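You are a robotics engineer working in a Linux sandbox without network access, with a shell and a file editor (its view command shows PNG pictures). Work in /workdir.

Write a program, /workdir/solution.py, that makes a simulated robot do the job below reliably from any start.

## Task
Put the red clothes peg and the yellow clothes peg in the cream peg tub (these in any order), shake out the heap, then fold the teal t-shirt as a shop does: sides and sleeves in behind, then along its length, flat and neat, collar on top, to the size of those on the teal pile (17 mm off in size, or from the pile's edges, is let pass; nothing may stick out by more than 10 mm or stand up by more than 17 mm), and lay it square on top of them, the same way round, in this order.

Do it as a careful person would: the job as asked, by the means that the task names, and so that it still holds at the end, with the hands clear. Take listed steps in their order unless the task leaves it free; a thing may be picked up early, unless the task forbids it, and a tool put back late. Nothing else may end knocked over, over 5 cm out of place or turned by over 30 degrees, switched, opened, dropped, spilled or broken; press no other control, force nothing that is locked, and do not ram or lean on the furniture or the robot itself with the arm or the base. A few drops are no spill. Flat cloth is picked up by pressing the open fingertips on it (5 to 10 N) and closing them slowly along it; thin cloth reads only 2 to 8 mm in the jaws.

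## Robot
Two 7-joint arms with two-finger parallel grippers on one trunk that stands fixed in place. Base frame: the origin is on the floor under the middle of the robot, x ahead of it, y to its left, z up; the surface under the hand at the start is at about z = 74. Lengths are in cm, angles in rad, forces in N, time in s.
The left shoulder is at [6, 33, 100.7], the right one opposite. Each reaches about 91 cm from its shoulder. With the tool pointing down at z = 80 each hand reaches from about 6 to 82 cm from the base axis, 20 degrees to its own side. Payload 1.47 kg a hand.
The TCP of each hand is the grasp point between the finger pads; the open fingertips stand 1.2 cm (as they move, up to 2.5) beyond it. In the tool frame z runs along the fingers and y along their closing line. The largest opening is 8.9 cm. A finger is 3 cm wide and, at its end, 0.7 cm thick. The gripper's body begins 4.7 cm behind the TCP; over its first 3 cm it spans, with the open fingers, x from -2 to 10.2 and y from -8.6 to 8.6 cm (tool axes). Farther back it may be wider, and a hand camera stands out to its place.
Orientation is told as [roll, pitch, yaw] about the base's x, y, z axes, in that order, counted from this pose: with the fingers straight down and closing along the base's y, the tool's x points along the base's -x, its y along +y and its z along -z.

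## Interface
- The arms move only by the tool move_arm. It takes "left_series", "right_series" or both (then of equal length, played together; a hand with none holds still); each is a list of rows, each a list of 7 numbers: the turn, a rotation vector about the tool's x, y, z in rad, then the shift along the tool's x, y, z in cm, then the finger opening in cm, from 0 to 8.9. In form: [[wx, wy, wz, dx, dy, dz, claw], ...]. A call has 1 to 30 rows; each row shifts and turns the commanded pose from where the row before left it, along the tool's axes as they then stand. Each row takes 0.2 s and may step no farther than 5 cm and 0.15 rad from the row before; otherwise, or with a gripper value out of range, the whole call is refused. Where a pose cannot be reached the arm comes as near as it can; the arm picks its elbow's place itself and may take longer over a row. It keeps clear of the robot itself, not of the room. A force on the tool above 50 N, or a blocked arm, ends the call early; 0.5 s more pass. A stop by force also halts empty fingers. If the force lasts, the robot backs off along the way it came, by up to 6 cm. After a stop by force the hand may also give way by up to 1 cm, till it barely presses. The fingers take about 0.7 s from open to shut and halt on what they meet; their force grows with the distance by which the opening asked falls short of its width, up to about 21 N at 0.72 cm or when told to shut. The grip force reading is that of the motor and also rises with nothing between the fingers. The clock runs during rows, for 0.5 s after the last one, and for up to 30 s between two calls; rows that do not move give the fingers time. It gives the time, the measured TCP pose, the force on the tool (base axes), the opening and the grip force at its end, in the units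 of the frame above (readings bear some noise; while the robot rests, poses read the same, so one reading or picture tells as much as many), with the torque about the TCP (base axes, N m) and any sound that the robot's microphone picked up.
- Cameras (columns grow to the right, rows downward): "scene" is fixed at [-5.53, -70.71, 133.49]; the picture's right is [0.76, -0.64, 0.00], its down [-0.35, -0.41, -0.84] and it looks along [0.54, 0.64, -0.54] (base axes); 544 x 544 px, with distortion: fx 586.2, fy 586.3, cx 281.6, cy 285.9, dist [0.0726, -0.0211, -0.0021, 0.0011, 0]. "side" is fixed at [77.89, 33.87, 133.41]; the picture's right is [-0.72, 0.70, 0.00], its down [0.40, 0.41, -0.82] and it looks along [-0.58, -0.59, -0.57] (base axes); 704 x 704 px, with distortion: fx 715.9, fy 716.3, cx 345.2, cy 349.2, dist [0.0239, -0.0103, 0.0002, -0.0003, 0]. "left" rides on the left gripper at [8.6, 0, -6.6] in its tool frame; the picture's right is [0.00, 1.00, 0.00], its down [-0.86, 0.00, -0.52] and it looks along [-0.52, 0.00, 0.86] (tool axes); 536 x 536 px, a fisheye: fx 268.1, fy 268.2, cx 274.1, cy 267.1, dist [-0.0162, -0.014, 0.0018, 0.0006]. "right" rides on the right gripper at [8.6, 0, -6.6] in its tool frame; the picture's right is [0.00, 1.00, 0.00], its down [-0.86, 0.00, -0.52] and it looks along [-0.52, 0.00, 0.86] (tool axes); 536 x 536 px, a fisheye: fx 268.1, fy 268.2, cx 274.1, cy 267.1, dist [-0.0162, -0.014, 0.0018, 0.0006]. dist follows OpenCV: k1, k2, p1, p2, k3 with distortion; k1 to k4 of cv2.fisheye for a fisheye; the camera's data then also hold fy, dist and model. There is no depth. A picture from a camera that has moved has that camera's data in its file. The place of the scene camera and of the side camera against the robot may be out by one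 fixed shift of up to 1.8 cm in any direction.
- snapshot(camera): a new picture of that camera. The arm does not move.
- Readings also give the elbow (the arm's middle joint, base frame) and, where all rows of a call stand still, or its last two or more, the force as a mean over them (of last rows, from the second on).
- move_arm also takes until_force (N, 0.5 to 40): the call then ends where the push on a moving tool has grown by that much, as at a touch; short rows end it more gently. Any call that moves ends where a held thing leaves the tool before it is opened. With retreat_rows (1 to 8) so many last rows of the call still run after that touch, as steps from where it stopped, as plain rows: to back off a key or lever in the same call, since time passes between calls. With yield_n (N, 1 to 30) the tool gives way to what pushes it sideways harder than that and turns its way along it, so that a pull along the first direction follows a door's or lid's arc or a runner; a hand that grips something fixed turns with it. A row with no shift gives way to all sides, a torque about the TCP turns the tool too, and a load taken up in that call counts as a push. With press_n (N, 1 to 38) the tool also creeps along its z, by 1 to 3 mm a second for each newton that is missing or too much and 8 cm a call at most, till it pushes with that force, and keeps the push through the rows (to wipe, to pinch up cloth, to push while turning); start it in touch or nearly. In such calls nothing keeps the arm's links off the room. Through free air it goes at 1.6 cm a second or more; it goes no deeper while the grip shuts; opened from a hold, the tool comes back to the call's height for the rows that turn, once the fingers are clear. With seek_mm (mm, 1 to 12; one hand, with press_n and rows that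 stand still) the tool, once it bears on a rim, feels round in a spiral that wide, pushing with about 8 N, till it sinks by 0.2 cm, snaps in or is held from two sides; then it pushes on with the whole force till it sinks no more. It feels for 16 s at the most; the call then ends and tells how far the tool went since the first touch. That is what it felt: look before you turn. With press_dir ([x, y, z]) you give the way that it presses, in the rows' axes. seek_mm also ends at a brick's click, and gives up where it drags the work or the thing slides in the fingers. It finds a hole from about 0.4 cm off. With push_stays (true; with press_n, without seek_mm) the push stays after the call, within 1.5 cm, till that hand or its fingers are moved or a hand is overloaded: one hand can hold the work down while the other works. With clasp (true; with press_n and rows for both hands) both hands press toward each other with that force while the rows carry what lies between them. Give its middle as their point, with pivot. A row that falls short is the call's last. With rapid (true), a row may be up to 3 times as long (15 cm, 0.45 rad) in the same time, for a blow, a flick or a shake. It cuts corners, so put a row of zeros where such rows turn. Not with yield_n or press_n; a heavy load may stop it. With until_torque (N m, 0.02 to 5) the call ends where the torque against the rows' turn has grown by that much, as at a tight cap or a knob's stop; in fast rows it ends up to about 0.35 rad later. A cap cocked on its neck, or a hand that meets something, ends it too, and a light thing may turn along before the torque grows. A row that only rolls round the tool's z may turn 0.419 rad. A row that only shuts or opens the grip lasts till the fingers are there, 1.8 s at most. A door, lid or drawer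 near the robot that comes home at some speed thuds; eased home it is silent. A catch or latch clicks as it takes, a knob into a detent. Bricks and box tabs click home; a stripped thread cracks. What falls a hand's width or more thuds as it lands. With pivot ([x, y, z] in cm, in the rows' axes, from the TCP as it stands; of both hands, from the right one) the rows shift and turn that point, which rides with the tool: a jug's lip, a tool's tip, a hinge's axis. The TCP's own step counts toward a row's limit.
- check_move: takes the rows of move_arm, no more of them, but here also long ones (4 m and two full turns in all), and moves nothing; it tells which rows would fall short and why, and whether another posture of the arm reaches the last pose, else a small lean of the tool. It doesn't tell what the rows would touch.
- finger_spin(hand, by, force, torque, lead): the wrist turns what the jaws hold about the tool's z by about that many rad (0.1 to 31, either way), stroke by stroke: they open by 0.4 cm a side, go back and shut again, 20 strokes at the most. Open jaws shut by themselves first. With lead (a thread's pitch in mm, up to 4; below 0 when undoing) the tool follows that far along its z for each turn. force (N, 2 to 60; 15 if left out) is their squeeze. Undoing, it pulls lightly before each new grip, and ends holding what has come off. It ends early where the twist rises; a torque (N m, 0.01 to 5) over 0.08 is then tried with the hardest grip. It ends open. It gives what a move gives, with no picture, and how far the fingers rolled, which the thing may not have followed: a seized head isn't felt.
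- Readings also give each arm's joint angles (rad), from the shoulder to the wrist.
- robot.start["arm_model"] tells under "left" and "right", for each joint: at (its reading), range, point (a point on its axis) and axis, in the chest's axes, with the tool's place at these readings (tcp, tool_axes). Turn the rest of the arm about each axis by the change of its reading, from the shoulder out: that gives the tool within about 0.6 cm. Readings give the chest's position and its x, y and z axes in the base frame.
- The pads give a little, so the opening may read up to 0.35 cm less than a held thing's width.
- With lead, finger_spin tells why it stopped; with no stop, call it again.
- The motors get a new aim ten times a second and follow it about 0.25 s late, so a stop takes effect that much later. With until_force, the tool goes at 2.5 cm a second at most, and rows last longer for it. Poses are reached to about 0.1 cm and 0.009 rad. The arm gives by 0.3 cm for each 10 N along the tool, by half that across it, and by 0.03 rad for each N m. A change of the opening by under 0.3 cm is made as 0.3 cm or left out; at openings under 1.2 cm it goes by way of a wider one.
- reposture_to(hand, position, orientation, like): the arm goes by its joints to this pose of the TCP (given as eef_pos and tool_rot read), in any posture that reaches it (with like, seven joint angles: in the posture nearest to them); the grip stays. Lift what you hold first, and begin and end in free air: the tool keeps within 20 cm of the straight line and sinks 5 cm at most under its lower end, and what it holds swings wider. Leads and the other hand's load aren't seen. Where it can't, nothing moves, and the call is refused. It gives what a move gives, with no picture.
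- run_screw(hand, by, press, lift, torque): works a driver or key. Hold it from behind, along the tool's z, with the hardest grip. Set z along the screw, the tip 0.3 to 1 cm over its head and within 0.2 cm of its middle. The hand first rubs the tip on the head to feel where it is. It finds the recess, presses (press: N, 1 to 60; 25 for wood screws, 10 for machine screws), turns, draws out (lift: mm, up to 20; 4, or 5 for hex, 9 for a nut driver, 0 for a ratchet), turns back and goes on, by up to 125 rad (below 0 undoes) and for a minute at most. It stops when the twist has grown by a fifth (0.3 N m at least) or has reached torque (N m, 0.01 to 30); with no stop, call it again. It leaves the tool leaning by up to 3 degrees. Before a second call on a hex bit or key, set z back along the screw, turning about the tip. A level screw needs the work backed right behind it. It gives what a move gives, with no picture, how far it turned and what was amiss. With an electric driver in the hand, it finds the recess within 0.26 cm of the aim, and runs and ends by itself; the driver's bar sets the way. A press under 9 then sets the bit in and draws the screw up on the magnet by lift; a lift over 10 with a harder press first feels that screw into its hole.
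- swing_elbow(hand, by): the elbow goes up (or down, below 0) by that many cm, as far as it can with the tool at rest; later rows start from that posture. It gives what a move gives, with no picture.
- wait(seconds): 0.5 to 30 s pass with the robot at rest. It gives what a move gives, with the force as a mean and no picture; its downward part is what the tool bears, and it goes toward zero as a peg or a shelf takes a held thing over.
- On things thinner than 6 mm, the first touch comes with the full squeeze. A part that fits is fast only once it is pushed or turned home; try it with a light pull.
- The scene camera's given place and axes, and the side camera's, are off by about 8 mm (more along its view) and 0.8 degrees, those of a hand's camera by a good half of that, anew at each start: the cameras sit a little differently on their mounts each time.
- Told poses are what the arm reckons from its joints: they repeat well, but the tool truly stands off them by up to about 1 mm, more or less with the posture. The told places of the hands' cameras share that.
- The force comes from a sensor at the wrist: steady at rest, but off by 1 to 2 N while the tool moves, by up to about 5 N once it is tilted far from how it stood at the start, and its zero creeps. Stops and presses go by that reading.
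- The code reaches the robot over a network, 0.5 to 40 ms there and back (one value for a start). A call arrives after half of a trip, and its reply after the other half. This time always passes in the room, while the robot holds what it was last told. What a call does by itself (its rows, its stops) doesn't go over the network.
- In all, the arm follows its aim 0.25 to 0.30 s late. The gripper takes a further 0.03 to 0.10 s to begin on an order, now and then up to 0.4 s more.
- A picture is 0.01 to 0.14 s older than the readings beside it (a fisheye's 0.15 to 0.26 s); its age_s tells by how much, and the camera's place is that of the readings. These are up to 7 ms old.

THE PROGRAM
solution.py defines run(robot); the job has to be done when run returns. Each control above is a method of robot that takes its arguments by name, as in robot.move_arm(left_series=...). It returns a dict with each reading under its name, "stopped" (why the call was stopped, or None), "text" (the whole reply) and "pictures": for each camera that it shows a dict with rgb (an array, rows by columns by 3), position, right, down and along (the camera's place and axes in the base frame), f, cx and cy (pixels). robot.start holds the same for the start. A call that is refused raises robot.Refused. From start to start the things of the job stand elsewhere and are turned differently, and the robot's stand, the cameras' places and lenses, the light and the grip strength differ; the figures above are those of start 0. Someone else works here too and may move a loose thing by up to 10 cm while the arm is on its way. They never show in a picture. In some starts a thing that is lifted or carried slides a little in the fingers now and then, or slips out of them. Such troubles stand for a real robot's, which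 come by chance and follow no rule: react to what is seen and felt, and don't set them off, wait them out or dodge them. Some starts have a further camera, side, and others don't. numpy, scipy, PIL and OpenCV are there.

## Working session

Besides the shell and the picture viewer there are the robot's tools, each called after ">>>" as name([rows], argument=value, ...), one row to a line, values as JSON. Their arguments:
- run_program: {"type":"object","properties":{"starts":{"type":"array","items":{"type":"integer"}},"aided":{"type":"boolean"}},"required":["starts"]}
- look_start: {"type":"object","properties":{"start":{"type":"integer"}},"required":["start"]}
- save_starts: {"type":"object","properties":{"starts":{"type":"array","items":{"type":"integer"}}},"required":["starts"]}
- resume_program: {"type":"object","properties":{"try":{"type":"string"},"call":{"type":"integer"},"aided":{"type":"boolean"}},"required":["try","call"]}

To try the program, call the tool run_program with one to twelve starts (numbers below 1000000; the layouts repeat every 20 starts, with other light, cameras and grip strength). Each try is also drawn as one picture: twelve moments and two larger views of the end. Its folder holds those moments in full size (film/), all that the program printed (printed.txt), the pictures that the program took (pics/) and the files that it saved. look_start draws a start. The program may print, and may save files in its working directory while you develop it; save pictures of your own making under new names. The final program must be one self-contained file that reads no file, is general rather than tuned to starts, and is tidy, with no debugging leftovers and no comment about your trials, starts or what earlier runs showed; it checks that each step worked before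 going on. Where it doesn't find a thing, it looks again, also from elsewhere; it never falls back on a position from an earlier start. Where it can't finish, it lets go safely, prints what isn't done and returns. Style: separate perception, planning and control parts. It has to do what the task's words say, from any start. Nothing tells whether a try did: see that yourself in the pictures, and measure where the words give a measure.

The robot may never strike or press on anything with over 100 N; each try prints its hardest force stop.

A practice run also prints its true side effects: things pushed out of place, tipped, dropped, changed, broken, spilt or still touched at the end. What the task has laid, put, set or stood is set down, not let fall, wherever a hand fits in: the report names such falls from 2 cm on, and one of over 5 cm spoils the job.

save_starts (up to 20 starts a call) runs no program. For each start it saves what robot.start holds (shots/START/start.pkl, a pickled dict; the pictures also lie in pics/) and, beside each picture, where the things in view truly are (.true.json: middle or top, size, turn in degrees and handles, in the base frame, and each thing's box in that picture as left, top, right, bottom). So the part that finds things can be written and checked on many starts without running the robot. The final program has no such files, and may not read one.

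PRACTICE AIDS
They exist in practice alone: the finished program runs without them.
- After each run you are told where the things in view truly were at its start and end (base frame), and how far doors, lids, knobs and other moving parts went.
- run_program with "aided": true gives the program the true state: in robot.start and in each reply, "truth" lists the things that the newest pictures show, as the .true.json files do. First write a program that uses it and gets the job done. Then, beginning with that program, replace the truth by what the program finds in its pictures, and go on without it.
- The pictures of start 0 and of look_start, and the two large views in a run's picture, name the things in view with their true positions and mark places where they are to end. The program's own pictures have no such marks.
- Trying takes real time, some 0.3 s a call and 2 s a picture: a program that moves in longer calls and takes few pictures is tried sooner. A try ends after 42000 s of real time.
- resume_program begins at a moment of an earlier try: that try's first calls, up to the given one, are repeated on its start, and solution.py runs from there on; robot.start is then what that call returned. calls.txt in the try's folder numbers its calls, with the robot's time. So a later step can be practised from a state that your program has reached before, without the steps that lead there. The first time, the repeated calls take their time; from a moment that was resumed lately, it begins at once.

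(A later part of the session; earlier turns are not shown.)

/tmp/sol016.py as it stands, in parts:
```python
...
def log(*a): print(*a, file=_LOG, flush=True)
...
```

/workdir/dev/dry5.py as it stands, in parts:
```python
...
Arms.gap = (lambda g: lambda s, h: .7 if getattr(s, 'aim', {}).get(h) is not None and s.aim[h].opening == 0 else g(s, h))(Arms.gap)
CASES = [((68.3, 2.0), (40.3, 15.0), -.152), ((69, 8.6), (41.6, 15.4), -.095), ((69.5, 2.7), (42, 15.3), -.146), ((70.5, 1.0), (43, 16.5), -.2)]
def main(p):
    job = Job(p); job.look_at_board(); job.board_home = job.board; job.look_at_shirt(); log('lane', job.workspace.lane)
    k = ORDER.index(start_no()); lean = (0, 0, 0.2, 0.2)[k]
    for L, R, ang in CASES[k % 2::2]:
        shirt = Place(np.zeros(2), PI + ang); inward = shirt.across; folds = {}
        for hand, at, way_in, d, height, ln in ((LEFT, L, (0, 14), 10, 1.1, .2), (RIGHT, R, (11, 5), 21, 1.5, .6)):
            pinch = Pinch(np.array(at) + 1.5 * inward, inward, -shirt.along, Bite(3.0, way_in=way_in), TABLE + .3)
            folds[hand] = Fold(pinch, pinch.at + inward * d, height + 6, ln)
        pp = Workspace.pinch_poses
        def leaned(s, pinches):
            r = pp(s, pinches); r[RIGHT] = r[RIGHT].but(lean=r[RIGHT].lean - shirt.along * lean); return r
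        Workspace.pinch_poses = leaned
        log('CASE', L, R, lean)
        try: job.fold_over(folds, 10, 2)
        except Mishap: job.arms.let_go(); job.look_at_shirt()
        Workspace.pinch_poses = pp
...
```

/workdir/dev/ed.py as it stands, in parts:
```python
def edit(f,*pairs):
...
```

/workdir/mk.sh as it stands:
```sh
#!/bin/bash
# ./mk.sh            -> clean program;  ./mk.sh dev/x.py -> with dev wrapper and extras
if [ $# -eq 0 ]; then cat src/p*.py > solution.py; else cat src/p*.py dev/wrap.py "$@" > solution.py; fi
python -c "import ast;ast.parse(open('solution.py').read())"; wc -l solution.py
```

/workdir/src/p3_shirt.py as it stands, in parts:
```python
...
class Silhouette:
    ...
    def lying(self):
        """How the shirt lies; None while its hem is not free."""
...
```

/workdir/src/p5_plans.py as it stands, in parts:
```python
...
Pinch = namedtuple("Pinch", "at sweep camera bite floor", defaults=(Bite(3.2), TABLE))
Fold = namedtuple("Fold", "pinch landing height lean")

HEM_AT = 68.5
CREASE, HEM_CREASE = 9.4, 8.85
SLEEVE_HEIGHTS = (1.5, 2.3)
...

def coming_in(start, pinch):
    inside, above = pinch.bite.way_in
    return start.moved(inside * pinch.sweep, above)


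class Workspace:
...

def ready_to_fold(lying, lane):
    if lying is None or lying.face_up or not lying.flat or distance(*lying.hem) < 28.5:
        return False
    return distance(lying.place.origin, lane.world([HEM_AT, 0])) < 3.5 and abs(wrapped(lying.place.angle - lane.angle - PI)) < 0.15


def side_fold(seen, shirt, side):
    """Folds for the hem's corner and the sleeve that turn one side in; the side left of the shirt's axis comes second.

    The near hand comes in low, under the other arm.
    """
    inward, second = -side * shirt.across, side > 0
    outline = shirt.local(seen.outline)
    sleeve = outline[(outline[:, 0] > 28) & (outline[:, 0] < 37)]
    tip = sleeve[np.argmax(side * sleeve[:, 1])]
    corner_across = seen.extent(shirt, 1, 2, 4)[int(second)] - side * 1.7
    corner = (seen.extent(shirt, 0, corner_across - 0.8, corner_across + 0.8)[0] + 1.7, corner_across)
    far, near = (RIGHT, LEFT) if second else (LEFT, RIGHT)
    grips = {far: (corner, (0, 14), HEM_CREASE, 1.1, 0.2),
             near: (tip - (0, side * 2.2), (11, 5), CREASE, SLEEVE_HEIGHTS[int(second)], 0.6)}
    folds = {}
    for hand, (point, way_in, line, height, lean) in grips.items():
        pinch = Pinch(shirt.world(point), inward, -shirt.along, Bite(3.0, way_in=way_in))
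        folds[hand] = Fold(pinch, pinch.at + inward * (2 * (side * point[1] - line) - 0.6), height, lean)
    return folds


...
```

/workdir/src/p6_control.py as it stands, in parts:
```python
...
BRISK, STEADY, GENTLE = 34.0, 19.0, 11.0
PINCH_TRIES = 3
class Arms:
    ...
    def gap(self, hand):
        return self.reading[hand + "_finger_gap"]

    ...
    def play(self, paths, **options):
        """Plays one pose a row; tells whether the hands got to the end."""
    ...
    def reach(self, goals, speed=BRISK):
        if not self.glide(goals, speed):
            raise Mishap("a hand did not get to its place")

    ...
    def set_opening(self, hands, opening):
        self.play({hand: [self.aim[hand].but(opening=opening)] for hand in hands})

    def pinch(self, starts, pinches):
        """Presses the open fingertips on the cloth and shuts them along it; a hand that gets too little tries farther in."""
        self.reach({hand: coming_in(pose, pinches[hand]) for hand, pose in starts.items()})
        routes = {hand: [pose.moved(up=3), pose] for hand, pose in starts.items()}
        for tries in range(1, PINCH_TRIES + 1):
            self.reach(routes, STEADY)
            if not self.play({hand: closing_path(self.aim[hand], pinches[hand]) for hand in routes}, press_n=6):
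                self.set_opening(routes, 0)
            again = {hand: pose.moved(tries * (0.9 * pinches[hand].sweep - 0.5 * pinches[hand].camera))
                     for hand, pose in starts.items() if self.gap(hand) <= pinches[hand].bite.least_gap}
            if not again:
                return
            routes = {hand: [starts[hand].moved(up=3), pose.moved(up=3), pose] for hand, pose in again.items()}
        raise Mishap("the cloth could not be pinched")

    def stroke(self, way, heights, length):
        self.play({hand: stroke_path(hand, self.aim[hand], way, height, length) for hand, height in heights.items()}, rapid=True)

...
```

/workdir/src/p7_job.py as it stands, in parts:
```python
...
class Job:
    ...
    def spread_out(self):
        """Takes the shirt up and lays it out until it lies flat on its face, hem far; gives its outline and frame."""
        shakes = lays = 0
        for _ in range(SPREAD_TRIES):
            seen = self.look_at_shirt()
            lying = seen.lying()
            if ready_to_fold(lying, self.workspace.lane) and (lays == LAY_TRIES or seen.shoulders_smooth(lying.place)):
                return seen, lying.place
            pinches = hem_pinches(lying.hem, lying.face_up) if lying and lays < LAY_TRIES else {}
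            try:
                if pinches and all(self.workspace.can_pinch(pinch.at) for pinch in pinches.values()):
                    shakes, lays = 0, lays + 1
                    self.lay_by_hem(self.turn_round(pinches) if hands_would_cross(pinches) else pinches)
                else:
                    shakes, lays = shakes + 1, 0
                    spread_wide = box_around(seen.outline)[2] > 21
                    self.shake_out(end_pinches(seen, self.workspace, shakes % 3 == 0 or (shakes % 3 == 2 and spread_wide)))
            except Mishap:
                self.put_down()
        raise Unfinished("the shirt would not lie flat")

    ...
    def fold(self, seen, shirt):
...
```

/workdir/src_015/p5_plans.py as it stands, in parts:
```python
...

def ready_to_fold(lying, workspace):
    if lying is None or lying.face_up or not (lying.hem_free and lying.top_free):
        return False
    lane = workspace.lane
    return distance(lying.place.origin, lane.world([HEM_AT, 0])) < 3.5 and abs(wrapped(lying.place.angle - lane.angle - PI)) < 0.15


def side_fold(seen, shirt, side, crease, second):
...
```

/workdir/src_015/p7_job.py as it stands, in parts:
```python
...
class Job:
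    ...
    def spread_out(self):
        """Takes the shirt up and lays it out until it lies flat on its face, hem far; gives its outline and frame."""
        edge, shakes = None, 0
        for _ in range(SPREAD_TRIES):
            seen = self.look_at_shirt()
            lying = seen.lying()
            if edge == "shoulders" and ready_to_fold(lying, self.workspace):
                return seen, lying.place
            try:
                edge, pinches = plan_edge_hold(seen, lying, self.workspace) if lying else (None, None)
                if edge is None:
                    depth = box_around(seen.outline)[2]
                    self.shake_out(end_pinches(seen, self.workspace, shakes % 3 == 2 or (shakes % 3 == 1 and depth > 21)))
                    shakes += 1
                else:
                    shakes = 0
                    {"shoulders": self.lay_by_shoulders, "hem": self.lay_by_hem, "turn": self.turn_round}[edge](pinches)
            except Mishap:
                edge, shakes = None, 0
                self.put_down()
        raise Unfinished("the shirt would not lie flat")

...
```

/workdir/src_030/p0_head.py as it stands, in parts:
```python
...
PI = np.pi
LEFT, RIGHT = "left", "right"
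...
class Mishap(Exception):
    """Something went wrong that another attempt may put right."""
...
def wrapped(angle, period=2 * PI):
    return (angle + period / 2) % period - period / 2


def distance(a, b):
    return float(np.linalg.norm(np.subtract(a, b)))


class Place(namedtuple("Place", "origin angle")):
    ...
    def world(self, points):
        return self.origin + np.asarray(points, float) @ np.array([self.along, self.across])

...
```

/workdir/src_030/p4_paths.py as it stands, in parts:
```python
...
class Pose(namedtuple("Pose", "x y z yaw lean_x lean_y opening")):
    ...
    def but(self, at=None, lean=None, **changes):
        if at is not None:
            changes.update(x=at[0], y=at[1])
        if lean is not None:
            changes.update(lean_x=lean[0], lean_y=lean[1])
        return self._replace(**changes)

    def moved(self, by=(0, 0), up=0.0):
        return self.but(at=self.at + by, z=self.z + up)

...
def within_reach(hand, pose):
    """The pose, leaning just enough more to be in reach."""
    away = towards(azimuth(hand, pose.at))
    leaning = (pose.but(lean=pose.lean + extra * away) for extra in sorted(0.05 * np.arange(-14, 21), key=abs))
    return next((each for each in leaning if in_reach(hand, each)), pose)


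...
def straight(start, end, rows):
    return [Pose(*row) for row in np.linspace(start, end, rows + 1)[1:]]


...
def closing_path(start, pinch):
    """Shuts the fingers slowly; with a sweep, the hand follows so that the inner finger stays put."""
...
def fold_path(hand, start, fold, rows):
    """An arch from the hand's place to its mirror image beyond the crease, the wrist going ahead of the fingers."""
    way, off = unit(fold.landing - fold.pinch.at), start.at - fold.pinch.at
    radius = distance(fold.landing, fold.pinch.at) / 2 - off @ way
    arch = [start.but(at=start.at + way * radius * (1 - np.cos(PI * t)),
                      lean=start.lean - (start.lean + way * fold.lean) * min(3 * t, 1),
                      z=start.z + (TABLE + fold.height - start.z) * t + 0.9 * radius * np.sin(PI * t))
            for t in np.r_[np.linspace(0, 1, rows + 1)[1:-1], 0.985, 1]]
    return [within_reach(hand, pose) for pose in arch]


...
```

View /workdir/pics/t.png

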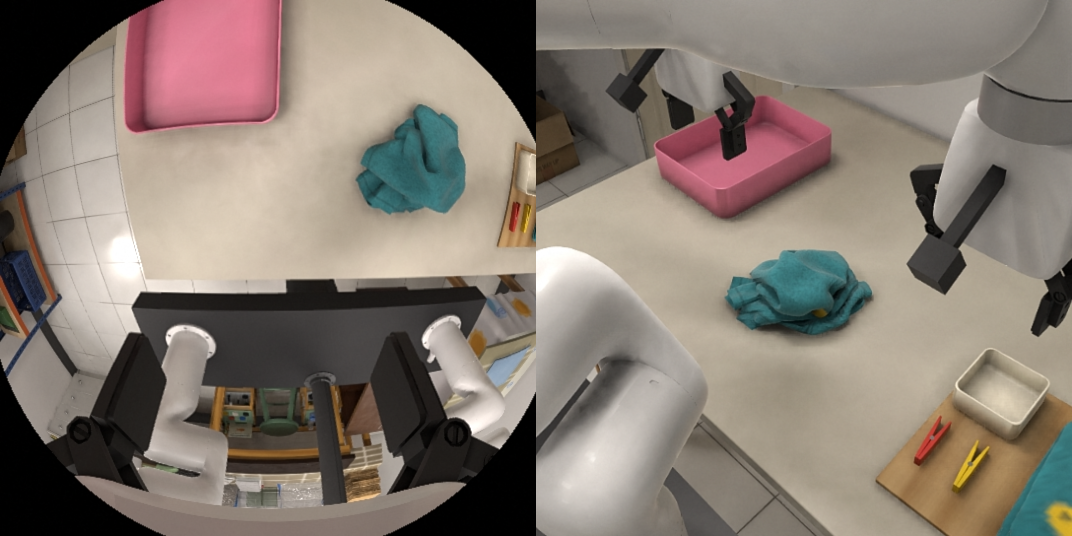

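```bash
cd /workdir; python - <<'E'
import re,glob,numpy as np,collections
out=collections.defaultdict(list)
for d in sorted(glob.glob('runs/030_start*')+glob.glob('runs/024_start*')+glob.glob('runs/019_start*')):
    ls=[l for l in open(d+'/log.txt') if ' rt=' in l]
    for a,b in zip(ls,ls[1:]):
        if 'press_n' in b:
            F=[np.linalg.norm(eval(m)) for m in re.findall(r' F(\[[^\]]*\])',a)]
            out[d[5:8],a.split()[4]].append(max(F))
for k,v in out.items(): print(k,len(v),np.round(sorted(v)[-6:],1))
E
```

```text
('019', 'shake_out/take_up') 12 [1.6 1.7 1.7 1.8 2.  2.2]
('019', 'lay_by_hem/take_up') 14 [0.6 0.7 0.7 0.8 0.9 1. ]
('019', 'fold/fold_over') 36 [2.3 2.5 2.8 3.3 3.5 4.2]
('019', 'carry_packet/carry_packet') 12 [1.5 1.5 1.5 1.7 1.7 2. ]
('019', 'take_off_pile') 6 [0.3 0.3 0.4 0.4 0.4 0.4]
('019', 'turn_round/take_up') 6 [0.3 0.3 0.4 0.5 0.6 0.8]
('024', 'shake_out/take_up') 12 [1.9 1.9 2.  2.  2.1 2.4]
('024', 'lay_by_hem/take_up') 13 [0.6 0.7 0.7 0.7 0.8 0.9]
('024', 'fold/fold_over') 37 [3.1 3.2 3.6 4.1 4.3 5.1]
('024', 'carry_packet/carry_packet') 10 [1.4 1.4 1.5 1.6 2.8 2.9]
('024', 'fold') 4 [0.2 0.6 0.7 1. ]
('024', 'turn_round/take_up') 6 [0.2 0.4 0.5 0.5 0.5 0.8]
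('030', 'shake_out/take_up') 12 [1.2 1.6 1.6 1.6 1.7 2.1]
('030', 'lay_by_hem/take_up') 15 [0.6 0.6 0.6 0.7 0.7 1.1]
('030', 'fold/fold_over') 33 [1.8 1.9 2.3 3.  3.4 4.1]
('030', 'carry_packet/carry_packet') 15 [1.7 1.8 1.8 3.1 3.4 3.4]
('030', 'turn_round/take_up') 6 [0.4 0.4 0.5 0.5 0.7 1. ]
```

```bash
cd /workdir; python - <<'E'
exec(open('dev/ed.py').read())
edit('src/p5_plans.py',
('(11, 5), CREASE','(11, 6), CREASE'),
('''def coming_in(start, pinch):
    inside, above = pinch.bite.way_in
    return start.moved(inside * pinch.sweep, above)
''','''def coming_in(start, pinch):
    """The two poses by which a hand comes to a pinch: one beside and above it, one straight above."""
    inside, above = pinch.bite.way_in
    return start.moved(inside * pinch.sweep, above), start.moved(up=above / 2)
'''),
('''def ready_to_fold(lying, lane):
    if lying is None or lying.face_up or not lying.flat or distance(*lying.hem) < 28.5:
        return False
    return distance(lying.place.origin, lane.world([HEM_AT, 0])) < 3.5 and abs(wrapped(lying.place.angle - lane.angle - PI)) < 0.15
''','''def ready_to_fold(lying, workspace):
    if lying is None or lying.face_up or not lying.flat or distance(*lying.hem) < 28.5:
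        return False
    lane = workspace.lane
    in_place = distance(lying.place.origin, lane.world([HEM_AT, 0])) < 3.5 and abs(wrapped(lying.place.angle - lane.angle - PI)) < 0.15
    return in_place and min(map(workspace.from_basin, lying.hem)) > 4.5
'''))
edit('src/p6_control.py',
('''    def pinch(self, starts, pinches):''','''    def stroke(self''','''    def come_down(self, goals):
        """Lowers the hands slowly; one that meets anything firm stops them."""
        if not self.play({hand: straight(self.aim[hand], within_reach(hand, pose), 8) for hand, pose in goals.items()}, until_force=15):
            raise Mishap("something is in a hand's way")

    def pinch(self, starts, pinches):
        """Presses the open fingertips on the cloth and shuts them along it; a hand that gets too little tries farther in."""
        self.reach({hand: coming_in(pose, pinches[hand])[0] for hand, pose in starts.items()})
        for tries in range(1, PINCH_TRIES + 1):
            self.reach({hand: coming_in(pose, pinches[hand])[1] for hand, pose in starts.items()}, STEADY)
            self.come_down(starts)
            if not self.play({hand: closing_path(self.aim[hand], pinches[hand]) for hand in starts}, press_n=6):
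                self.set_opening(starts, 0)
            starts = {hand: pose.moved(0.9 * pinches[hand].sweep - 0.5 * pinches[hand].camera)
                      for hand, pose in starts.items() if self.gap(hand) <= pinches[hand].bite.least_gap}
            if not starts:
                return
        raise Mishap("the cloth could not be pinched")

'''))
edit('src/p7_job.py',('ready_to_fold(lying, self.workspace.lane)','ready_to_fold(lying, self.workspace)'))
E
cat dev/ed.py; sed -n '/def come_down/,/def let_go/p' src/p6_control.py; grep -n "press_n" runs/030_start*/log.txt | grep carry_packet | sed 's/j\[[^]]*\]//g' | cut -c1-220
```

```text
def edit(f,*pairs):
    s=open(f).read()
    for p in pairs:
        if len(p)==2:
            assert s.count(p[0])==1,(f,p[0],s.count(p[0])); s=s.replace(*p)
        else:
            a=s.index(p[0]); b=s.index(p[1],a) if p[1] else len(s); s=s[:a]+p[2]+s[b:]
    open(f,'w').write(s)
    def come_down(self, goals):
        """Lowers the hands slowly; one that meets anything firm stops them."""
        if not self.play({hand: straight(self.aim[hand], within_reach(hand, pose), 8) for hand, pose in goals.items()}, until_force=15):
            raise Mishap("something is in a hand's way")

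    def pinch(self, starts, pinches):
        """Presses the open fingertips on the cloth and shuts them along it; a hand that gets too little tries farther in."""
        self.reach({hand: coming_in(pose, pinches[hand])[0] for hand, pose in starts.items()})
        for tries in range(1, PINCH_TRIES + 1):
            self.reach({hand: coming_in(pose, pinches[hand])[1] for hand, pose in starts.items()}, STEADY)
            self.come_down(starts)
            if not self.play({hand: closing_path(self.aim[hand], pinches[hand]) for hand in starts}, press_n=6):
                self.set_opening(starts, 0)
            starts = {hand: pose.moved(0.9 * pinches[hand].sweep - 0.5 * pinches[hand].camera)
                      for hand, pose in starts.items() if self.gap(hand) <= pinches[hand].bite.least_gap}
            if not starts:
                return
        raise Mishap("the cloth could not be pinched")

    def stroke(self, way, heights, length):
        self.play({hand: stroke_path(hand, self.aim[hand], way, height, length) for hand, height in heights.items()}, rapid=True)

    def let_go(self, hands=HANDS):
runs/030_start120/log.txt:129:#136 t=172.4 rt=93 n=8 carry_packet/carry_packet L[64.8, 6.5, 76.8] F[-0.2, 1.4, 3.1] g0.77  R[65.7, -9.5, 76.9] F[0.1, -1.2, 4.1] g0.67  press_n=6  
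runs/030_start122/log.txt:130:#137 t=177.9 rt=131 n=8 carry_packet/carry_packet L[65.3, 1.0, 76.9] F[-0.5, 1.4, 3.9] g0.67  R[64.2, -14.1, 76.9] F[0.7, -1.3, 3.9] g0.78  press_n=6  
runs/030_start123/log.txt:159:#174 t=238.7 rt=113 n=8 carry_packet/carry_packet L[65.5, 3.6, 76.8] F[0.8, 1.9, 3.4] g0.67  R[65.8, -11.3, 76.8] F[1.0, -1.6, 3.6] g0.41  press_n=6  
runs/030_start123/log.txt:161:#184 t=242.6 rt=115 n=8 carry_packet/carry_packet R[65.2, -10.2, 76.9] F[1.7, -1.4, 3.3] g0.7  press_n=6  
runs/030_start126/log.txt:128:#135 t=180.7 rt=99 n=8 carry_packet/carry_packet L[64.1, 6.6, 76.8] F[0.6, 2.4, 3.5] g0.68  R[65.1, -9.8, 76.9] F[-0.6, -0.4, 5.3] g0.65  press_n=6  
runs/030_start127/log.txt:129:#136 t=173.1 rt=100 n=8 carry_packet/carry_packet L[65.2, 6.5, 76.8] F[0.0, 0.9, 3.2] g0.64  R[65.6, -9.3, 76.9] F[0.7, -1.0, 3.7] g0.72  press_n=6  
runs/030_start132/log.txt:137:#148 t=192.2 rt=146 n=8 carry_packet/carry_packet L[64.9, 6.3, 76.7] F[0.4, 0.6, 2.0] g0.67  R[65.2, -9.6, 76.8] F[0.0, -1.4, 3.8] g0.79  press_n=6  
runs/030_start133/log.txt:139:#150 t=200.4 rt=127 n=8 carry_packet/carry_packet L[67.9, -2.2, 76.7] F[-0.2, 1.0, 2.8] g0.76  R[65.4, -18.5, 76.8] F[-0.1, -1.1, 2.4] g0.72  press_n=6  
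runs/030_start134/log.txt:137:#148 t=188.8 rt=96 n=8 carry_packet/carry_packet L[67.2, 6.5, 76.8] F[-0.2, 0.9, 3.1] g0.48  R[66.7, -10.4, 76.7] F[-0.2, -1.4, 1.2] g0.43  press_n=6  
runs/030_start134/log.txt:139:#158 t=193.1 rt=154 n=8 carry_packet/carry_packet L[66.5, 5.5, 76.8] F[-1.0, 0.4, 2.2] g0.72  R[66.3, -9.3, 76.7] F[0.0, -1.9, 1.1] g0.41  press_n=6  
runs/030_start134/log.txt:141:#168 t=196.7 rt=142 n=8 carry_packet/carry_packet R[65.9, -8.2, 76.7] F[-0.1, -2.1, 1.9] g0.53  press_n=6  
runs/030_start135/log.txt:128:#135 t=174.4 rt=89 n=8 carry_packet/carry_packet L[65.5, 6.6, 76.8] F[-0.1, 1.4, 3.6] g0.75  R[66.5, -9.4, 77.0] F[0.8, -0.9, 3.6] g0.68  press_n=6  
runs/030_start136/log.txt:137:#148 t=193.6 rt=160 n=8 carry_packet/carry_packet L[64.9, 6.0, 76.8] F[0.9, 0.9, 2.4] g0.49  R[65.2, -10.3, 76.9] F[0.7, -2.0, 2.7] g0.43  press_n=6  
runs/030_start136/log.txt:139:#158 t=197.2 rt=161 n=8 carry_packet/carry_packet R[64.7, -9.4, 76.9] F[0.5, -2.6, 4.7] g0.67  press_n=6  
runs/030_start139/log.txt:127:#134 t=170.8 rt=92 n=8 carry_packet/carry_packet L[64.9, 6.0, 77.0] F[0.3, 1.0, 4.9] g0.68  R[64.8, -9.9, 76.9] F[-0.6, -1.8, 3.9] g0.8  press_n=6  
```

```bash
cd /workdir; python - <<'E'
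exec(open('dev/ed.py').read())
edit('dev/dry5.py',('((69, 8.6), (41.6, 15.4), -.095)','((69.5, 2.7), (42, 15.3), -.146)'),('((69.5, 2.7), (42, 15.3), -.146), ((70.5, 1.0), (43, 16.5), -.2)','((70, 1.5), (41.5, 16.5), -.17), ((68.3, 6.3), (40, 15), -.15)'),('(11, 5)','(11, 6)'),('lean = (0, 0, 0.2, 0.2)[k]','lean = 0'))
E
./mk.sh dev/dry5.py; python dev/mock.py 18; tail -2 /tmp/mock_start18/log.txt | cut -c1-200; grep CASES dev/dry5.py
```

```text
1519 solution.py
#26 snap right fold_over/look_at_shirt 
END 1
CASES = [((68.3, 2.0), (40.3, 15.0), -.152), ((69.5, 2.7), (42, 15.3), -.146), ((70, 1.5), (41.5, 16.5), -.17), ((68.3, 6.3), (40, 15), -.15)]
    for L, R, ang in CASES[k % 2::2]:
```

>>> run_program(starts=[18,38], aided=true)

```text
start 18: the program ran to its end; ended at 48 s after 28 calls; force stops 0; side effects: none; picture: runs/032_start18/film.png
truly, at the start (base frame, cm): red clothes peg middle [41.1, -43.3, 75.6], turned -83.0 degrees; peg tub top [52.7, -45.8, 75.2], turned -87.0 degrees; yellow clothes peg middle [41.3, -48.8, 75.6], turned -83.0 degrees; teal t-shirt middle [48.1, -12.3, 77.0], its own corners (two of the hem, then the upper outer ends) [[55.2, -11.5, 74.2], [49.7, -12.1, 74.1], [44.5, -2.1, 74.1], [54.1, -19.8, 74.1]], the middle of its top edge [39.5, -9.6, 74.4], 20% lying open; folded teal t-shirt middle [46.0, -64.2, 77.9], turned -86.0 degrees; plywood shirt board middle [46.2, -57.6, 74.4], turned -87.0 degrees; folded teal t-shirt middle [47.2, -63.6, 75.8], turned -89.0 degrees; cream peg tub middle [52.7, -45.8, 76.8], turned -87.0 degrees
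truly, at the end (base frame, cm): red clothes peg middle [41.1, -43.3, 75.6], turned -83.0 degrees; peg tub top [52.7, -45.8, 75.2], turned -87.0 degrees; yellow clothes peg middle [41.3, -48.8, 75.6], turned -83.0 degrees; teal t-shirt middle [48.1, -12.3, 77.0], its own corners (two of the hem, then the upper outer ends) [[55.2, -11.5, 74.2], [49.7, -12.1, 74.1], [44.5, -2.1, 74.1], [54.1, -19.8, 74.1]], the middle of its top edge [39.5, -9.6, 74.4], 20% lying open; cream peg tub middle [52.7, -45.8, 76.8], turned -87.0 degrees

start 38: the program ran to its end; ended at 48 s after 28 calls; force stops 0; side effects: none; picture: runs/032_start38/film.png
truly, at the start (base frame, cm): red clothes peg middle [41.1, -43.3, 75.6], turned -83.0 degrees; peg tub top [52.7, -45.7, 75.2], turned -87.0 degrees; yellow clothes peg middle [41.3, -48.8, 75.6], turned -83.0 degrees; teal t-shirt middle [48.1, -12.2, 77.0], its own corners (two of the hem, then the upper outer ends) [[55.2, -11.5, 74.2], [49.7, -12.1, 74.1], [44.5, -2.1, 74.1], [54.1, -19.8, 74.1]], the middle of its top edge [39.5, -9.6, 74.4], 20% lying open; folded teal t-shirt middle [46.0, -64.2, 77.9], turned -86.0 degrees; cream peg tub middle [52.7, -45.7, 76.8], turned -87.0 degrees; plywood shirt board middle [46.2, -57.5, 74.4], turned -87.0 degrees; folded teal t-shirt middle [47.3, -63.6, 75.8], turned -89.0 degrees
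truly, at the end (base frame, cm): red clothes peg middle [41.1, -43.3, 75.6], turned -83.0 degrees; peg tub top [52.7, -45.7, 75.2], turned -87.0 degrees; yellow clothes peg middle [41.3, -48.8, 75.6], turned -83.0 degrees; teal t-shirt middle [48.1, -12.2, 77.0], its own corners (two of the hem, then the upper outer ends) [[55.2, -11.5, 74.2], [49.7, -12.1, 74.1], [44.5, -2.1, 74.1], [54.1, -19.8, 74.1]], the middle of its top edge [39.5, -9.6, 74.4], 20% lying open; cream peg tub middle [52.7, -45.7, 76.8], turned -87.0 degrees
```

```bash
cd /workdir; for s in 18 38; do echo == $s; grep -v "snap\|find_board\|reposture" runs/032_start$s/log.txt | cut -c1-400; done
```

```text
== 18
#1 t=3.6 rt=13 n=15 look_at_board L[42.0, 18.0, 112.0] F[0.1, -0.1, 0.2] g8.87 e[3, 34, 130] R[41.4, -48.0, 105.4] F[-0.2, -0.2, 0.1] g8.87 e[2, -31, 130]  
#3 t=6.3 rt=9 n=6 look_at_shirt L[45.0, 13.1, 112.0] F[0.0, 0.2, 0.4] g8.87 e[7, 32, 130] R[45.0, -13.1, 111.8] F[0.2, -0.3, 0.5] g8.87 e[6, -30, 130]  
lane Place(origin=array([0.36, 0.19]), angle=np.float64(-0.17))
CASE (68.3, 2.0) (40.3, 15.0) 0
#7 t=10.3 rt=5 n=5 fold_over L[68.2, 2.0, 91.4] F[0.3, 0.1, 0.4] g2.96 e[29, 22, 116] R[38.5, 4.2, 83.3] F[0.6, 0.3, 0.0] g2.99 e[16, -24, 128]  
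#8 t=11.8 rt=4 n=4 fold_over L[68.3, 2.0, 84.3] F[0.0, 0.1, 0.3] g2.96 e[31, 22, 113] R[40.2, 15.1, 80.4] F[0.3, -0.2, -0.1] g2.99 e[20, -17, 122]  
#9 t=15.1 rt=8 n=8 fold_over L[68.3, 1.9, 77.3] F[0.2, 0.1, 0.2] g2.96 e[31, 21, 111] R[40.4, 15.0, 77.3] F[-0.2, -0.5, 0.2] g2.99 e[21, -17, 121] until_force=15  
#10 t=17.1 rt=6 n=7 fold_over L[68.1, 0.7, 77.4] F[0.2, 0.4, 0.2] g0.0 e[31, 21, 110] R[40.1, 13.7, 77.4] F[0.1, 0.0, 0.0] g0.0 e[20, -17, 122]  
#11 t=19.0 rt=7 n=11 fold_over L[68.1, 0.3, 79.3] F[0.4, 0.1, 0.3] g0.0 e[32, 21, 110] R[40.0, 13.4, 78.4] F[0.1, 0.1, 0.3] g0.0 e[20, -18, 123]  right hand out of reach, approached as far as the arm can: row 1 (row 1: the arm would meet the other arm; short by 2.6 cm and 0.122 rad)
#12 t=21.5 rt=8 n=10 fold_over L[66.2, -9.4, 83.5] F[-0.1, -0.1, 0.1] g0.0 e[30, 19, 111] R[37.0, -7.4, 84.0] F[0.2, 0.0, -0.3] g0.0 e[10, -30, 130]  
#13 t=23.8 rt=6 n=8 fold_over L[65.3, -13.4, 91.6] F[0.3, 0.0, 0.2] g2.49 e[28, 18, 113] R[36.2, -11.6, 92.0] F[-0.2, -0.2, -0.2] g2.49 e[3, -34, 130]  
#14 t=25.6 rt=5 n=6 fold_over/look_at_shirt L[45.0, 5.5, 112.0] F[0.1, -0.1, 0.0] g8.87 e[11, 30, 130] R[45.2, -20.4, 111.9] F[0.0, 0.0, -0.2] g8.84 e[5, -34, 130]  
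CASE (70, 1.5) (41.5, 16.5) 0
#18 t=29.4 rt=5 n=6 fold_over L[69.8, 1.7, 91.3] F[0.0, 0.0, 0.3] g2.96 e[30, 23, 115] R[39.4, 5.8, 83.3] F[0.1, 0.1, 0.2] g2.96 e[17, -24, 127]  
#19 t=30.7 rt=4 n=4 fold_over L[70.0, 1.5, 84.3] F[-0.1, 0.2, 0.0] g2.96 e[31, 23, 112] R[41.3, 16.5, 80.3] F[-0.2, -0.4, -0.4] g2.96 e[21, -17, 121]  
#20 t=34.8 rt=11 n=8 fold_over L[69.8, 1.5, 77.3] F[0.1, 0.1, 0.2] g2.96 e[35, 27, 107] R[41.5, 16.4, 77.3] F[-0.1, 0.0, -0.1] g2.96 e[22, -16, 119] until_force=15  
#21 t=36.8 rt=6 n=7 fold_over L[69.6, 0.2, 77.3] F[0.2, 0.3, 0.1] g0.0 e[34, 26, 106] R[41.2, 15.2, 77.4] F[-0.2, 0.0, -0.1] g0.0 e[21, -17, 120]  
#22 t=39.6 rt=8 n=11 fold_over L[67.3, -10.0, 83.5] F[-0.1, 0.3, 0.1] g0.0 e[32, 21, 109] R[37.4, -7.2, 83.5] F[0.1, 0.1, 0.1] g0.0 e[7, -29, 130]  
#23 t=41.9 rt=5 n=8 fold_over L[66.6, -13.6, 91.6] F[-0.1, 0.1, 0.4] g2.49 e[31, 21, 111] R[36.9, -10.2, 92.0] F[-0.5, -0.3, -0.3] g2.49 e[0, -26, 129]  
#24 t=43.7 rt=5 n=6 fold_over/look_at_shirt L[44.9, 5.2, 111.8] F[0.2, 0.3, -0.3] g8.87 e[18, 37, 128] R[45.2, -20.8, 111.9] F[-0.3, 0.2, 0.0] g8.87 e[4, -28, 130]  
END 150
== 38
#1 t=3.6 rt=11 n=15 look_at_board L[42.0, 18.0, 111.9] F[-0.5, -0.4, 0.1] g8.88 e[3, 34, 130] R[41.4, -48.0, 105.4] F[-0.1, -0.1, -0.1] g8.88 e[2, -30, 130]  
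#3 t=6.4 rt=7 n=6 look_at_shirt L[45.0, 13.0, 112.0] F[-0.2, 0.1, -0.1] g8.88 e[7, 32, 130] R[45.1, -13.0, 112.0] F[-0.1, 0.0, 0.1] g8.88 e[6, -30, 130]  
lane Place(origin=array([ 0.28, -0.06]), angle=np.float64(-0.15))
CASE (69.5, 2.7) (42, 15.3) 0
#7 t=9.9 rt=5 n=5 fold_over L[69.3, 2.7, 91.2] F[0.0, -0.4, -0.2] g2.95 e[30, 22, 114] R[40.3, 4.5, 83.2] F[0.0, -0.2, 0.1] g3.0 e[16, -24, 127]  
#8 t=11.2 rt=4 n=4 fold_over L[69.5, 2.7, 84.2] F[0.0, -0.3, -0.2] g2.95 e[31, 22, 112] R[41.9, 15.4, 80.3] F[0.0, 0.0, -0.1] g3.0 e[21, -17, 121]  
#9 t=16.0 rt=15 n=8 fold_over L[69.5, 2.7, 77.5] F[-0.2, -0.3, 0.2] g2.95 e[34, 26, 107] R[42.1, 15.3, 77.3] F[0.1, -0.2, 0.0] g3.0 e[21, -16, 120] until_force=15  
#10 t=17.9 rt=7 n=7 fold_over L[69.2, 1.3, 77.4] F[-0.1, -0.3, 0.0] g0.0 e[34, 25, 107] R[41.8, 14.0, 77.3] F[0.1, -0.1, 0.1] g0.0 e[21, -17, 121]  
#11 t=20.7 rt=9 n=11 fold_over L[67.2, -8.9, 83.5] F[-0.4, -0.1, 0.0] g0.0 e[31, 19, 109] R[38.5, -8.5, 83.5] F[0.0, 0.0, 0.0] g0.0 e[8, -30, 130]  
#12 t=22.9 rt=6 n=8 fold_over L[66.6, -12.6, 91.6] F[0.2, -0.1, 0.2] g2.48 e[31, 20, 111] R[38.2, -11.4, 92.0] F[-0.2, 0.0, 0.0] g2.52 e[1, -27, 130]  
#13 t=24.7 rt=7 n=6 fold_over/look_at_shirt L[45.0, 6.3, 111.9] F[-0.1, 0.0, -0.3] g8.88 e[10, 30, 130] R[45.1, -19.8, 111.9] F[0.1, -0.1, 0.0] g8.88 e[4, -29, 130]  
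CASE (68.3, 6.3) (40, 15) 0
#18 t=30.4 rt=6 n=6 fold_over L[68.4, 6.4, 91.3] F[0.1, -0.2, 0.1] g3.0 e[32, 29, 115] R[38.2, 4.2, 83.3] F[-0.2, -0.2, 0.2] g2.95 e[16, -25, 128]  
#19 t=31.8 rt=4 n=4 fold_over L[68.3, 6.3, 84.3] F[-0.3, -0.4, -0.1] g3.0 e[33, 30, 113] R[39.8, 15.1, 80.4] F[0.0, 0.0, 0.2] g2.95 e[21, -18, 122]  
#20 t=35.1 rt=8 n=8 fold_over L[68.4, 6.3, 77.5] F[-0.6, -0.1, 2.7] g3.04 e[34, 30, 111] R[40.0, 14.9, 77.3] F[0.0, 0.0, 0.3] g2.95 e[22, -17, 121] until_force=15  
#21 t=37.1 rt=9 n=7 fold_over L[68.2, 5.0, 77.3] F[0.1, -0.1, -0.3] g0.0 e[34, 29, 110] R[39.7, 13.7, 77.3] F[-0.1, 0.0, 0.0] g0.0 e[21, -18, 121]  
#22 t=39.9 rt=10 n=11 fold_over L[66.2, -5.5, 83.4] F[-0.1, 0.0, -0.2] g0.0 e[31, 21, 110] R[36.4, -8.8, 83.5] F[-0.1, 0.0, -0.1] g0.0 e[5, -28, 130]  
#23 t=42.2 rt=8 n=8 fold_over L[65.6, -9.2, 91.7] F[0.0, -0.3, 0.6] g2.48 e[31, 21, 112] R[36.0, -11.7, 92.0] F[0.1, -0.3, 0.1] g2.48 e[-4, -23, 127]  
#24 t=43.7 rt=6 n=5 fold_over/look_at_shirt L[44.8, 5.9, 111.8] F[0.0, 0.0, 0.4] g8.88 e[10, 30, 130] R[45.1, -20.2, 111.9] F[-0.2, -0.3, -0.1] g8.88 e[4, -26, 130]  
END 163
```

```bash
cd /workdir; python - <<'E'
exec(open('dev/ed.py').read())
edit('src/p5_plans.py',
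('Fold = namedtuple("Fold", "pinch landing height lean")','Fold = namedtuple("Fold", "pinch landing height lean lead", defaults=(0.0,))'),
('''    The near hand comes in low, under the other arm.
''','''    The near hand comes in low, under the other arm, and its wrist leads the way out from there.
'''),
('''    grips = {far: (corner, (0, 14), HEM_CREASE, 1.1, 0.2),
             near: (tip - (0, side * 2.2), (11, 6), CREASE, SLEEVE_HEIGHTS[int(second)], 0.6)}
''','''    grips = {far: (corner, (0, 14), HEM_CREASE, (1.1, 0.2)),
             near: (tip - (0, side * 2.2), (11, 6), CREASE, (SLEEVE_HEIGHTS[int(second)], 0.6, 0.18))}
'''),
('for hand, (point, way_in, line, height, lean) in grips.items():','for hand, (point, way_in, line, arch) in grips.items():'),
('- line) - 0.6), height, lean)','- line) - 0.6), *arch)'))
edit('src/p4_paths.py',
('''                      lean=start.lean - (start.lean + way * fold.lean) * min(3 * t, 1),
''','''                      lean=first + (last - first) * min(3 * t, 1),
'''),
('''    arch = [start.but(''','''    first, last = start.lean - way * fold.lead, -way * fold.lean
    arch = [start.but('''),
('np.r_[np.linspace(0, 1, rows + 1)[1:-1], 0.985, 1]]','np.r_[0.012, np.linspace(0, 1, rows + 1)[1:-1], 0.985, 1]]'))
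edit('dev/dry5.py',('height + 6, ln)','height + 6, ln, .18 * (hand == RIGHT))'),
('CASES = [','CASES = [((68.3, 2.0), (40.3, 15.0), -.152), ((69, 3), (39.5, 16.0), -.15), ((69, 5), (41, 15.0), -.12), ((68, 2.5), (41, 14), -.15), '))
E
sed -n '/^def fold_path/,/^def stroke_path/p' src/p4_paths.py; ./mk.sh dev/dry5.py; python dev/mock.py 18; tail -2 /tmp/mock_start18/log.txt | cut -c1-200; sed -i 's/CASES\[k % 2::2\]/(CASES[:4], CASES[4:], CASES[3::-1], CASES[:3:-1])[k]/; s/((68.3, 6.3), (40, 15), -.15)/((68.3, 4.5), (40, 15), -.15)/' dev/dry5.py; ./mk.sh dev/dry5.py; python dev/mock.py 18; tail -1 /tmp/mock_start18/log.txt
```

```text
def fold_path(hand, start, fold, rows):
    """An arch from the hand's place to its mirror image beyond the crease, the wrist going ahead of the fingers."""
    way, off = unit(fold.landing - fold.pinch.at), start.at - fold.pinch.at
    radius = distance(fold.landing, fold.pinch.at) / 2 - off @ way
    first, last = start.lean - way * fold.lead, -way * fold.lean
    arch = [start.but(at=start.at + way * radius * (1 - np.cos(PI * t)),
                      lean=first + (last - first) * min(3 * t, 1),
                      z=start.z + (TABLE + fold.height - start.z) * t + 0.9 * radius * np.sin(PI * t))
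            for t in np.r_[0.012, np.linspace(0, 1, rows + 1)[1:-1], 0.985, 1]]
    return [within_reach(hand, pose) for pose in arch]


def stroke_path(hand, start, way, height, length, opening=2.5):
1520 solution.py
#46 snap right fold_over/look_at_shirt 
END 1
1520 solution.py
END 1
```

>>> run_program(starts=[18,38,58,78], aided=true)

```text
start 18: the program ran to its end; ended at 83 s after 46 calls; force stops 0; side effects: none; picture: runs/033_start18/film.png
truly, at the start (base frame, cm): red clothes peg middle [41.1, -43.3, 75.6], turned -83.0 degrees; peg tub top [52.7, -45.8, 75.2], turned -87.0 degrees; yellow clothes peg middle [41.3, -48.8, 75.6], turned -83.0 degrees; teal t-shirt middle [48.1, -12.3, 77.0], its own corners (two of the hem, then the upper outer ends) [[55.2, -11.5, 74.2], [49.7, -12.1, 74.1], [44.5, -2.1, 74.1], [54.1, -19.8, 74.1]], the middle of its top edge [39.5, -9.6, 74.4], 20% lying open; folded teal t-shirt middle [46.0, -64.2, 77.9], turned -86.0 degrees; plywood shirt board middle [46.2, -57.6, 74.4], turned -87.0 degrees; folded teal t-shirt middle [47.2, -63.6, 75.8], turned -89.0 degrees; cream peg tub middle [52.7, -45.8, 76.8], turned -87.0 degrees
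truly, at the end (base frame, cm): red clothes peg middle [41.1, -43.3, 75.6], turned -83.0 degrees; peg tub top [52.7, -45.8, 75.2], turned -87.0 degrees; yellow clothes peg middle [41.3, -48.8, 75.6], turned -83.0 degrees; teal t-shirt middle [48.1, -12.3, 77.0], its own corners (two of the hem, then the upper outer ends) [[55.2, -11.5, 74.2], [49.7, -12.1, 74.1], [44.5, -2.1, 74.1], [54.1, -19.8, 74.1]], the middle of its top edge [39.5, -9.6, 74.4], 20% lying open; cream peg tub middle [52.7, -45.8, 76.8], turned -87.0 degrees

start 38: the program ran to its end; ended at 90 s after 48 calls; force stops 0; side effects: none; picture: runs/033_start38/film.png
truly, at the start (base frame, cm): red clothes peg middle [41.1, -43.3, 75.6], turned -83.0 degrees; peg tub top [52.7, -45.7, 75.2], turned -87.0 degrees; yellow clothes peg middle [41.3, -48.8, 75.6], turned -83.0 degrees; teal t-shirt middle [48.1, -12.2, 77.0], its own corners (two of the hem, then the upper outer ends) [[55.2, -11.5, 74.2], [49.7, -12.1, 74.1], [44.5, -2.1, 74.1], [54.1, -19.8, 74.1]], the middle of its top edge [39.5, -9.6, 74.4], 20% lying open; folded teal t-shirt middle [46.0, -64.2, 77.9], turned -86.0 degrees; cream peg tub middle [52.7, -45.7, 76.8], turned -87.0 degrees; plywood shirt board middle [46.2, -57.5, 74.4], turned -87.0 degrees; folded teal t-shirt middle [47.3, -63.6, 75.8], turned -89.0 degrees
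truly, at the end (base frame, cm): red clothes peg middle [41.1, -43.3, 75.6], turned -83.0 degrees; peg tub top [52.7, -45.7, 75.2], turned -87.0 degrees; yellow clothes peg middle [41.3, -48.8, 75.6], turned -83.0 degrees; teal t-shirt middle [48.1, -12.2, 77.0], its own corners (two of the hem, then the upper outer ends) [[55.2, -11.5, 74.2], [49.7, -12.1, 74.1], [44.5, -2.1, 74.1], [54.1, -19.8, 74.1]], the middle of its top edge [39.5, -9.6, 74.4], 20% lying open; cream peg tub middle [52.7, -45.7, 76.8], turned -87.0 degrees

start 58: the program ran to its end; ended at 85 s after 46 calls; force stops 0; side effects: none; picture: runs/033_start58/film.png
truly, at the start (base frame, cm): red clothes peg middle [41.1, -43.3, 75.6], turned -83.0 degrees; peg tub top [52.7, -45.7, 75.2], turned -87.0 degrees; yellow clothes peg middle [41.3, -48.8, 75.6], turned -83.0 degrees; teal t-shirt middle [48.1, -12.2, 77.0], its own corners (two of the hem, then the upper outer ends) [[55.2, -11.5, 74.2], [49.7, -12.1, 74.1], [44.5, -2.1, 74.1], [54.1, -19.8, 74.1]], the middle of its top edge [39.5, -9.6, 74.4], 20% lying open; folded teal t-shirt middle [46.0, -64.2, 77.9], turned -86.0 degrees; plywood shirt board middle [46.2, -57.5, 74.4], turned -87.0 degrees; cream peg tub middle [52.7, -45.7, 76.8], turned -87.0 degrees; folded teal t-shirt middle [47.3, -63.6, 75.8], turned -89.0 degrees
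truly, at the end (base frame, cm): red clothes peg middle [41.1, -43.3, 75.6], turned -83.0 degrees; peg tub top [52.7, -45.7, 75.2], turned -87.0 degrees; yellow clothes peg middle [41.3, -48.8, 75.6], turned -83.0 degrees; teal t-shirt middle [48.1, -12.2, 77.0], its own corners (two of the hem, then the upper outer ends) [[55.2, -11.5, 74.2], [49.7, -12.1, 74.1], [44.5, -2.1, 74.1], [54.1, -19.8, 74.1]], the middle of its top edge [39.5, -9.6, 74.4], 20% lying open; cream peg tub middle [52.7, -45.7, 76.8], turned -87.0 degrees

start 78: the program ran to its end; ended at 96 s after 49 calls; force stops 0; side effects: none; picture: runs/033_start78/film.png
truly, at the start (base frame, cm): red clothes peg middle [41.1, -43.3, 75.6], turned -83.0 degrees; peg tub top [52.7, -45.7, 75.2], turned -87.0 degrees; yellow clothes peg middle [41.3, -48.8, 75.6], turned -83.0 degrees; teal t-shirt middle [48.1, -12.2, 77.0], its own corners (two of the hem, then the upper outer ends) [[55.2, -11.5, 74.2], [49.7, -12.1, 74.1], [44.5, -2.1, 74.1], [54.1, -19.8, 74.1]], the middle of its top edge [39.5, -9.6, 74.4], 20% lying open; folded teal t-shirt middle [46.0, -64.2, 77.9], turned -86.0 degrees; cream peg tub middle [52.7, -45.7, 76.8], turned -87.0 degrees; plywood shirt board middle [46.2, -57.5, 74.4], turned -87.0 degrees; folded teal t-shirt middle [47.3, -63.6, 75.8], turned -89.0 degrees
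truly, at the end (base frame, cm): red clothes peg middle [41.1, -43.3, 75.6], turned -83.0 degrees; peg tub top [52.7, -45.7, 75.2], turned -87.0 degrees; yellow clothes peg middle [41.3, -48.8, 75.6], turned -83.0 degrees; teal t-shirt middle [48.1, -12.2, 77.0], its own corners (two of the hem, then the upper outer ends) [[55.2, -11.5, 74.2], [49.7, -12.1, 74.1], [44.5, -2.1, 74.1], [54.1, -19.8, 74.1]], the middle of its top edge [39.5, -9.6, 74.4], 20% lying open; cream peg tub middle [52.7, -45.7, 76.8], turned -87.0 degrees
```

```bash
cd /workdir; for s in 18 38 58 78; do echo == $s; grep "CASE\|out of reach\|leant\|stopped\|Mishap\|END\|Trace" runs/033_start$s/log.txt | cut -c1-400; done; grep -A5 -m1 CASE runs/033_start18/log.txt | cut -c1-250
```

```text
== 18
CASE (68.3, 2.0) (40.3, 15.0) 0
CASE (69, 3) (39.5, 16.0) 0
CASE (69, 5) (41, 15.0) 0
CASE (68, 2.5) (41, 14) 0
END 231
== 38
CASE (68.3, 2.0) (40.3, 15.0) 0
CASE (69.5, 2.7) (42, 15.3) 0
CASE (70, 1.5) (41.5, 16.5) 0
CASE (68.3, 4.5) (40, 15) 0
END 259
== 58
CASE (68, 2.5) (41, 14) 0
CASE (69, 5) (41, 15.0) 0
CASE (69, 3) (39.5, 16.0) 0
CASE (68.3, 2.0) (40.3, 15.0) 0
END 246
== 78
CASE (68.3, 4.5) (40, 15) 0
CASE (70, 1.5) (41.5, 16.5) 0
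CASE (69.5, 2.7) (42, 15.3) 0
CASE (68.3, 2.0) (40.3, 15.0) 0
END 272
CASE (68.3, 2.0) (40.3, 15.0) 0
#7 t=10.3 rt=5 n=5 fold_over L[68.2, 2.0, 91.3] F[0.3, 0.2, 0.1] g2.96 e[29, 22, 116] R[38.5, 4.2, 83.4] F[0.0, -0.5, -0.1] g2.99 e[16, -24, 128]  
#8 t=11.7 rt=4 n=4 fold_over L[68.3, 2.0, 84.3] F[0.2, 0.0, 0.2] g2.96 e[31, 22, 113] R[40.2, 15.2, 80.4] F[0.2, -0.1, 0.2] g2.99 e[20, -17, 122]  
#9 t=15.0 rt=9 n=8 fold_over L[68.3, 2.0, 77.3] F[0.2, 0.1, 0.3] g2.96 e[31, 21, 111] R[40.3, 15.0, 77.3] F[0.1, 0.2, 0.4] g2.99 e[21, -17, 121] until_force=15  
#10 t=17.0 rt=4 n=7 fold_over L[68.1, 0.7, 77.3] F[0.1, 0.2, 0.3] g0.0 e[31, 21, 110] R[40.1, 13.6, 77.3] F[0.3, 0.0, 0.2] g0.0 e[20, -17, 122]  
#11 t=19.9 rt=9 n=12 fold_over L[65.9, -9.8, 83.5] F[0.1, 0.1, 0.3] g0.0 e[28, 16, 112] R[36.6, -8.8, 83.4] F[0.1, -0.3, -0.2] g0.0 e[5, -29, 130]  
```

```bash
cd /workdir
./mk.sh; cp -r src src_034; python - <<'E'
import ast,re
s=open('solution.py').read(); t=ast.parse(s)
names=set()
for n in ast.walk(t):
    if isinstance(n,(ast.FunctionDef,ast.ClassDef)): names.add(n.name)
for n in t.body:
    if isinstance(n,ast.Assign):
        for x in ast.walk(n):
            if isinstance(x,ast.Name) and isinstance(x.ctx,ast.Store): names.add(x.id)
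    if isinstance(n,(ast.Import,ast.ImportFrom)): names|={a.asname or a.name for a in n.names}
print('unused:',[n for n in names if len(re.findall(r'\b'+n+r'\b',s))<2])
print('longest line',max(map(len,s.split('\n'))))
E
grep -n "open(\|pickle\|truth\|log(" solution.py; python dev/mock.py 1
```

```text
1409 solution.py
unused: ['run']
longest line 141
Not done: the shirt would not lie flat
```

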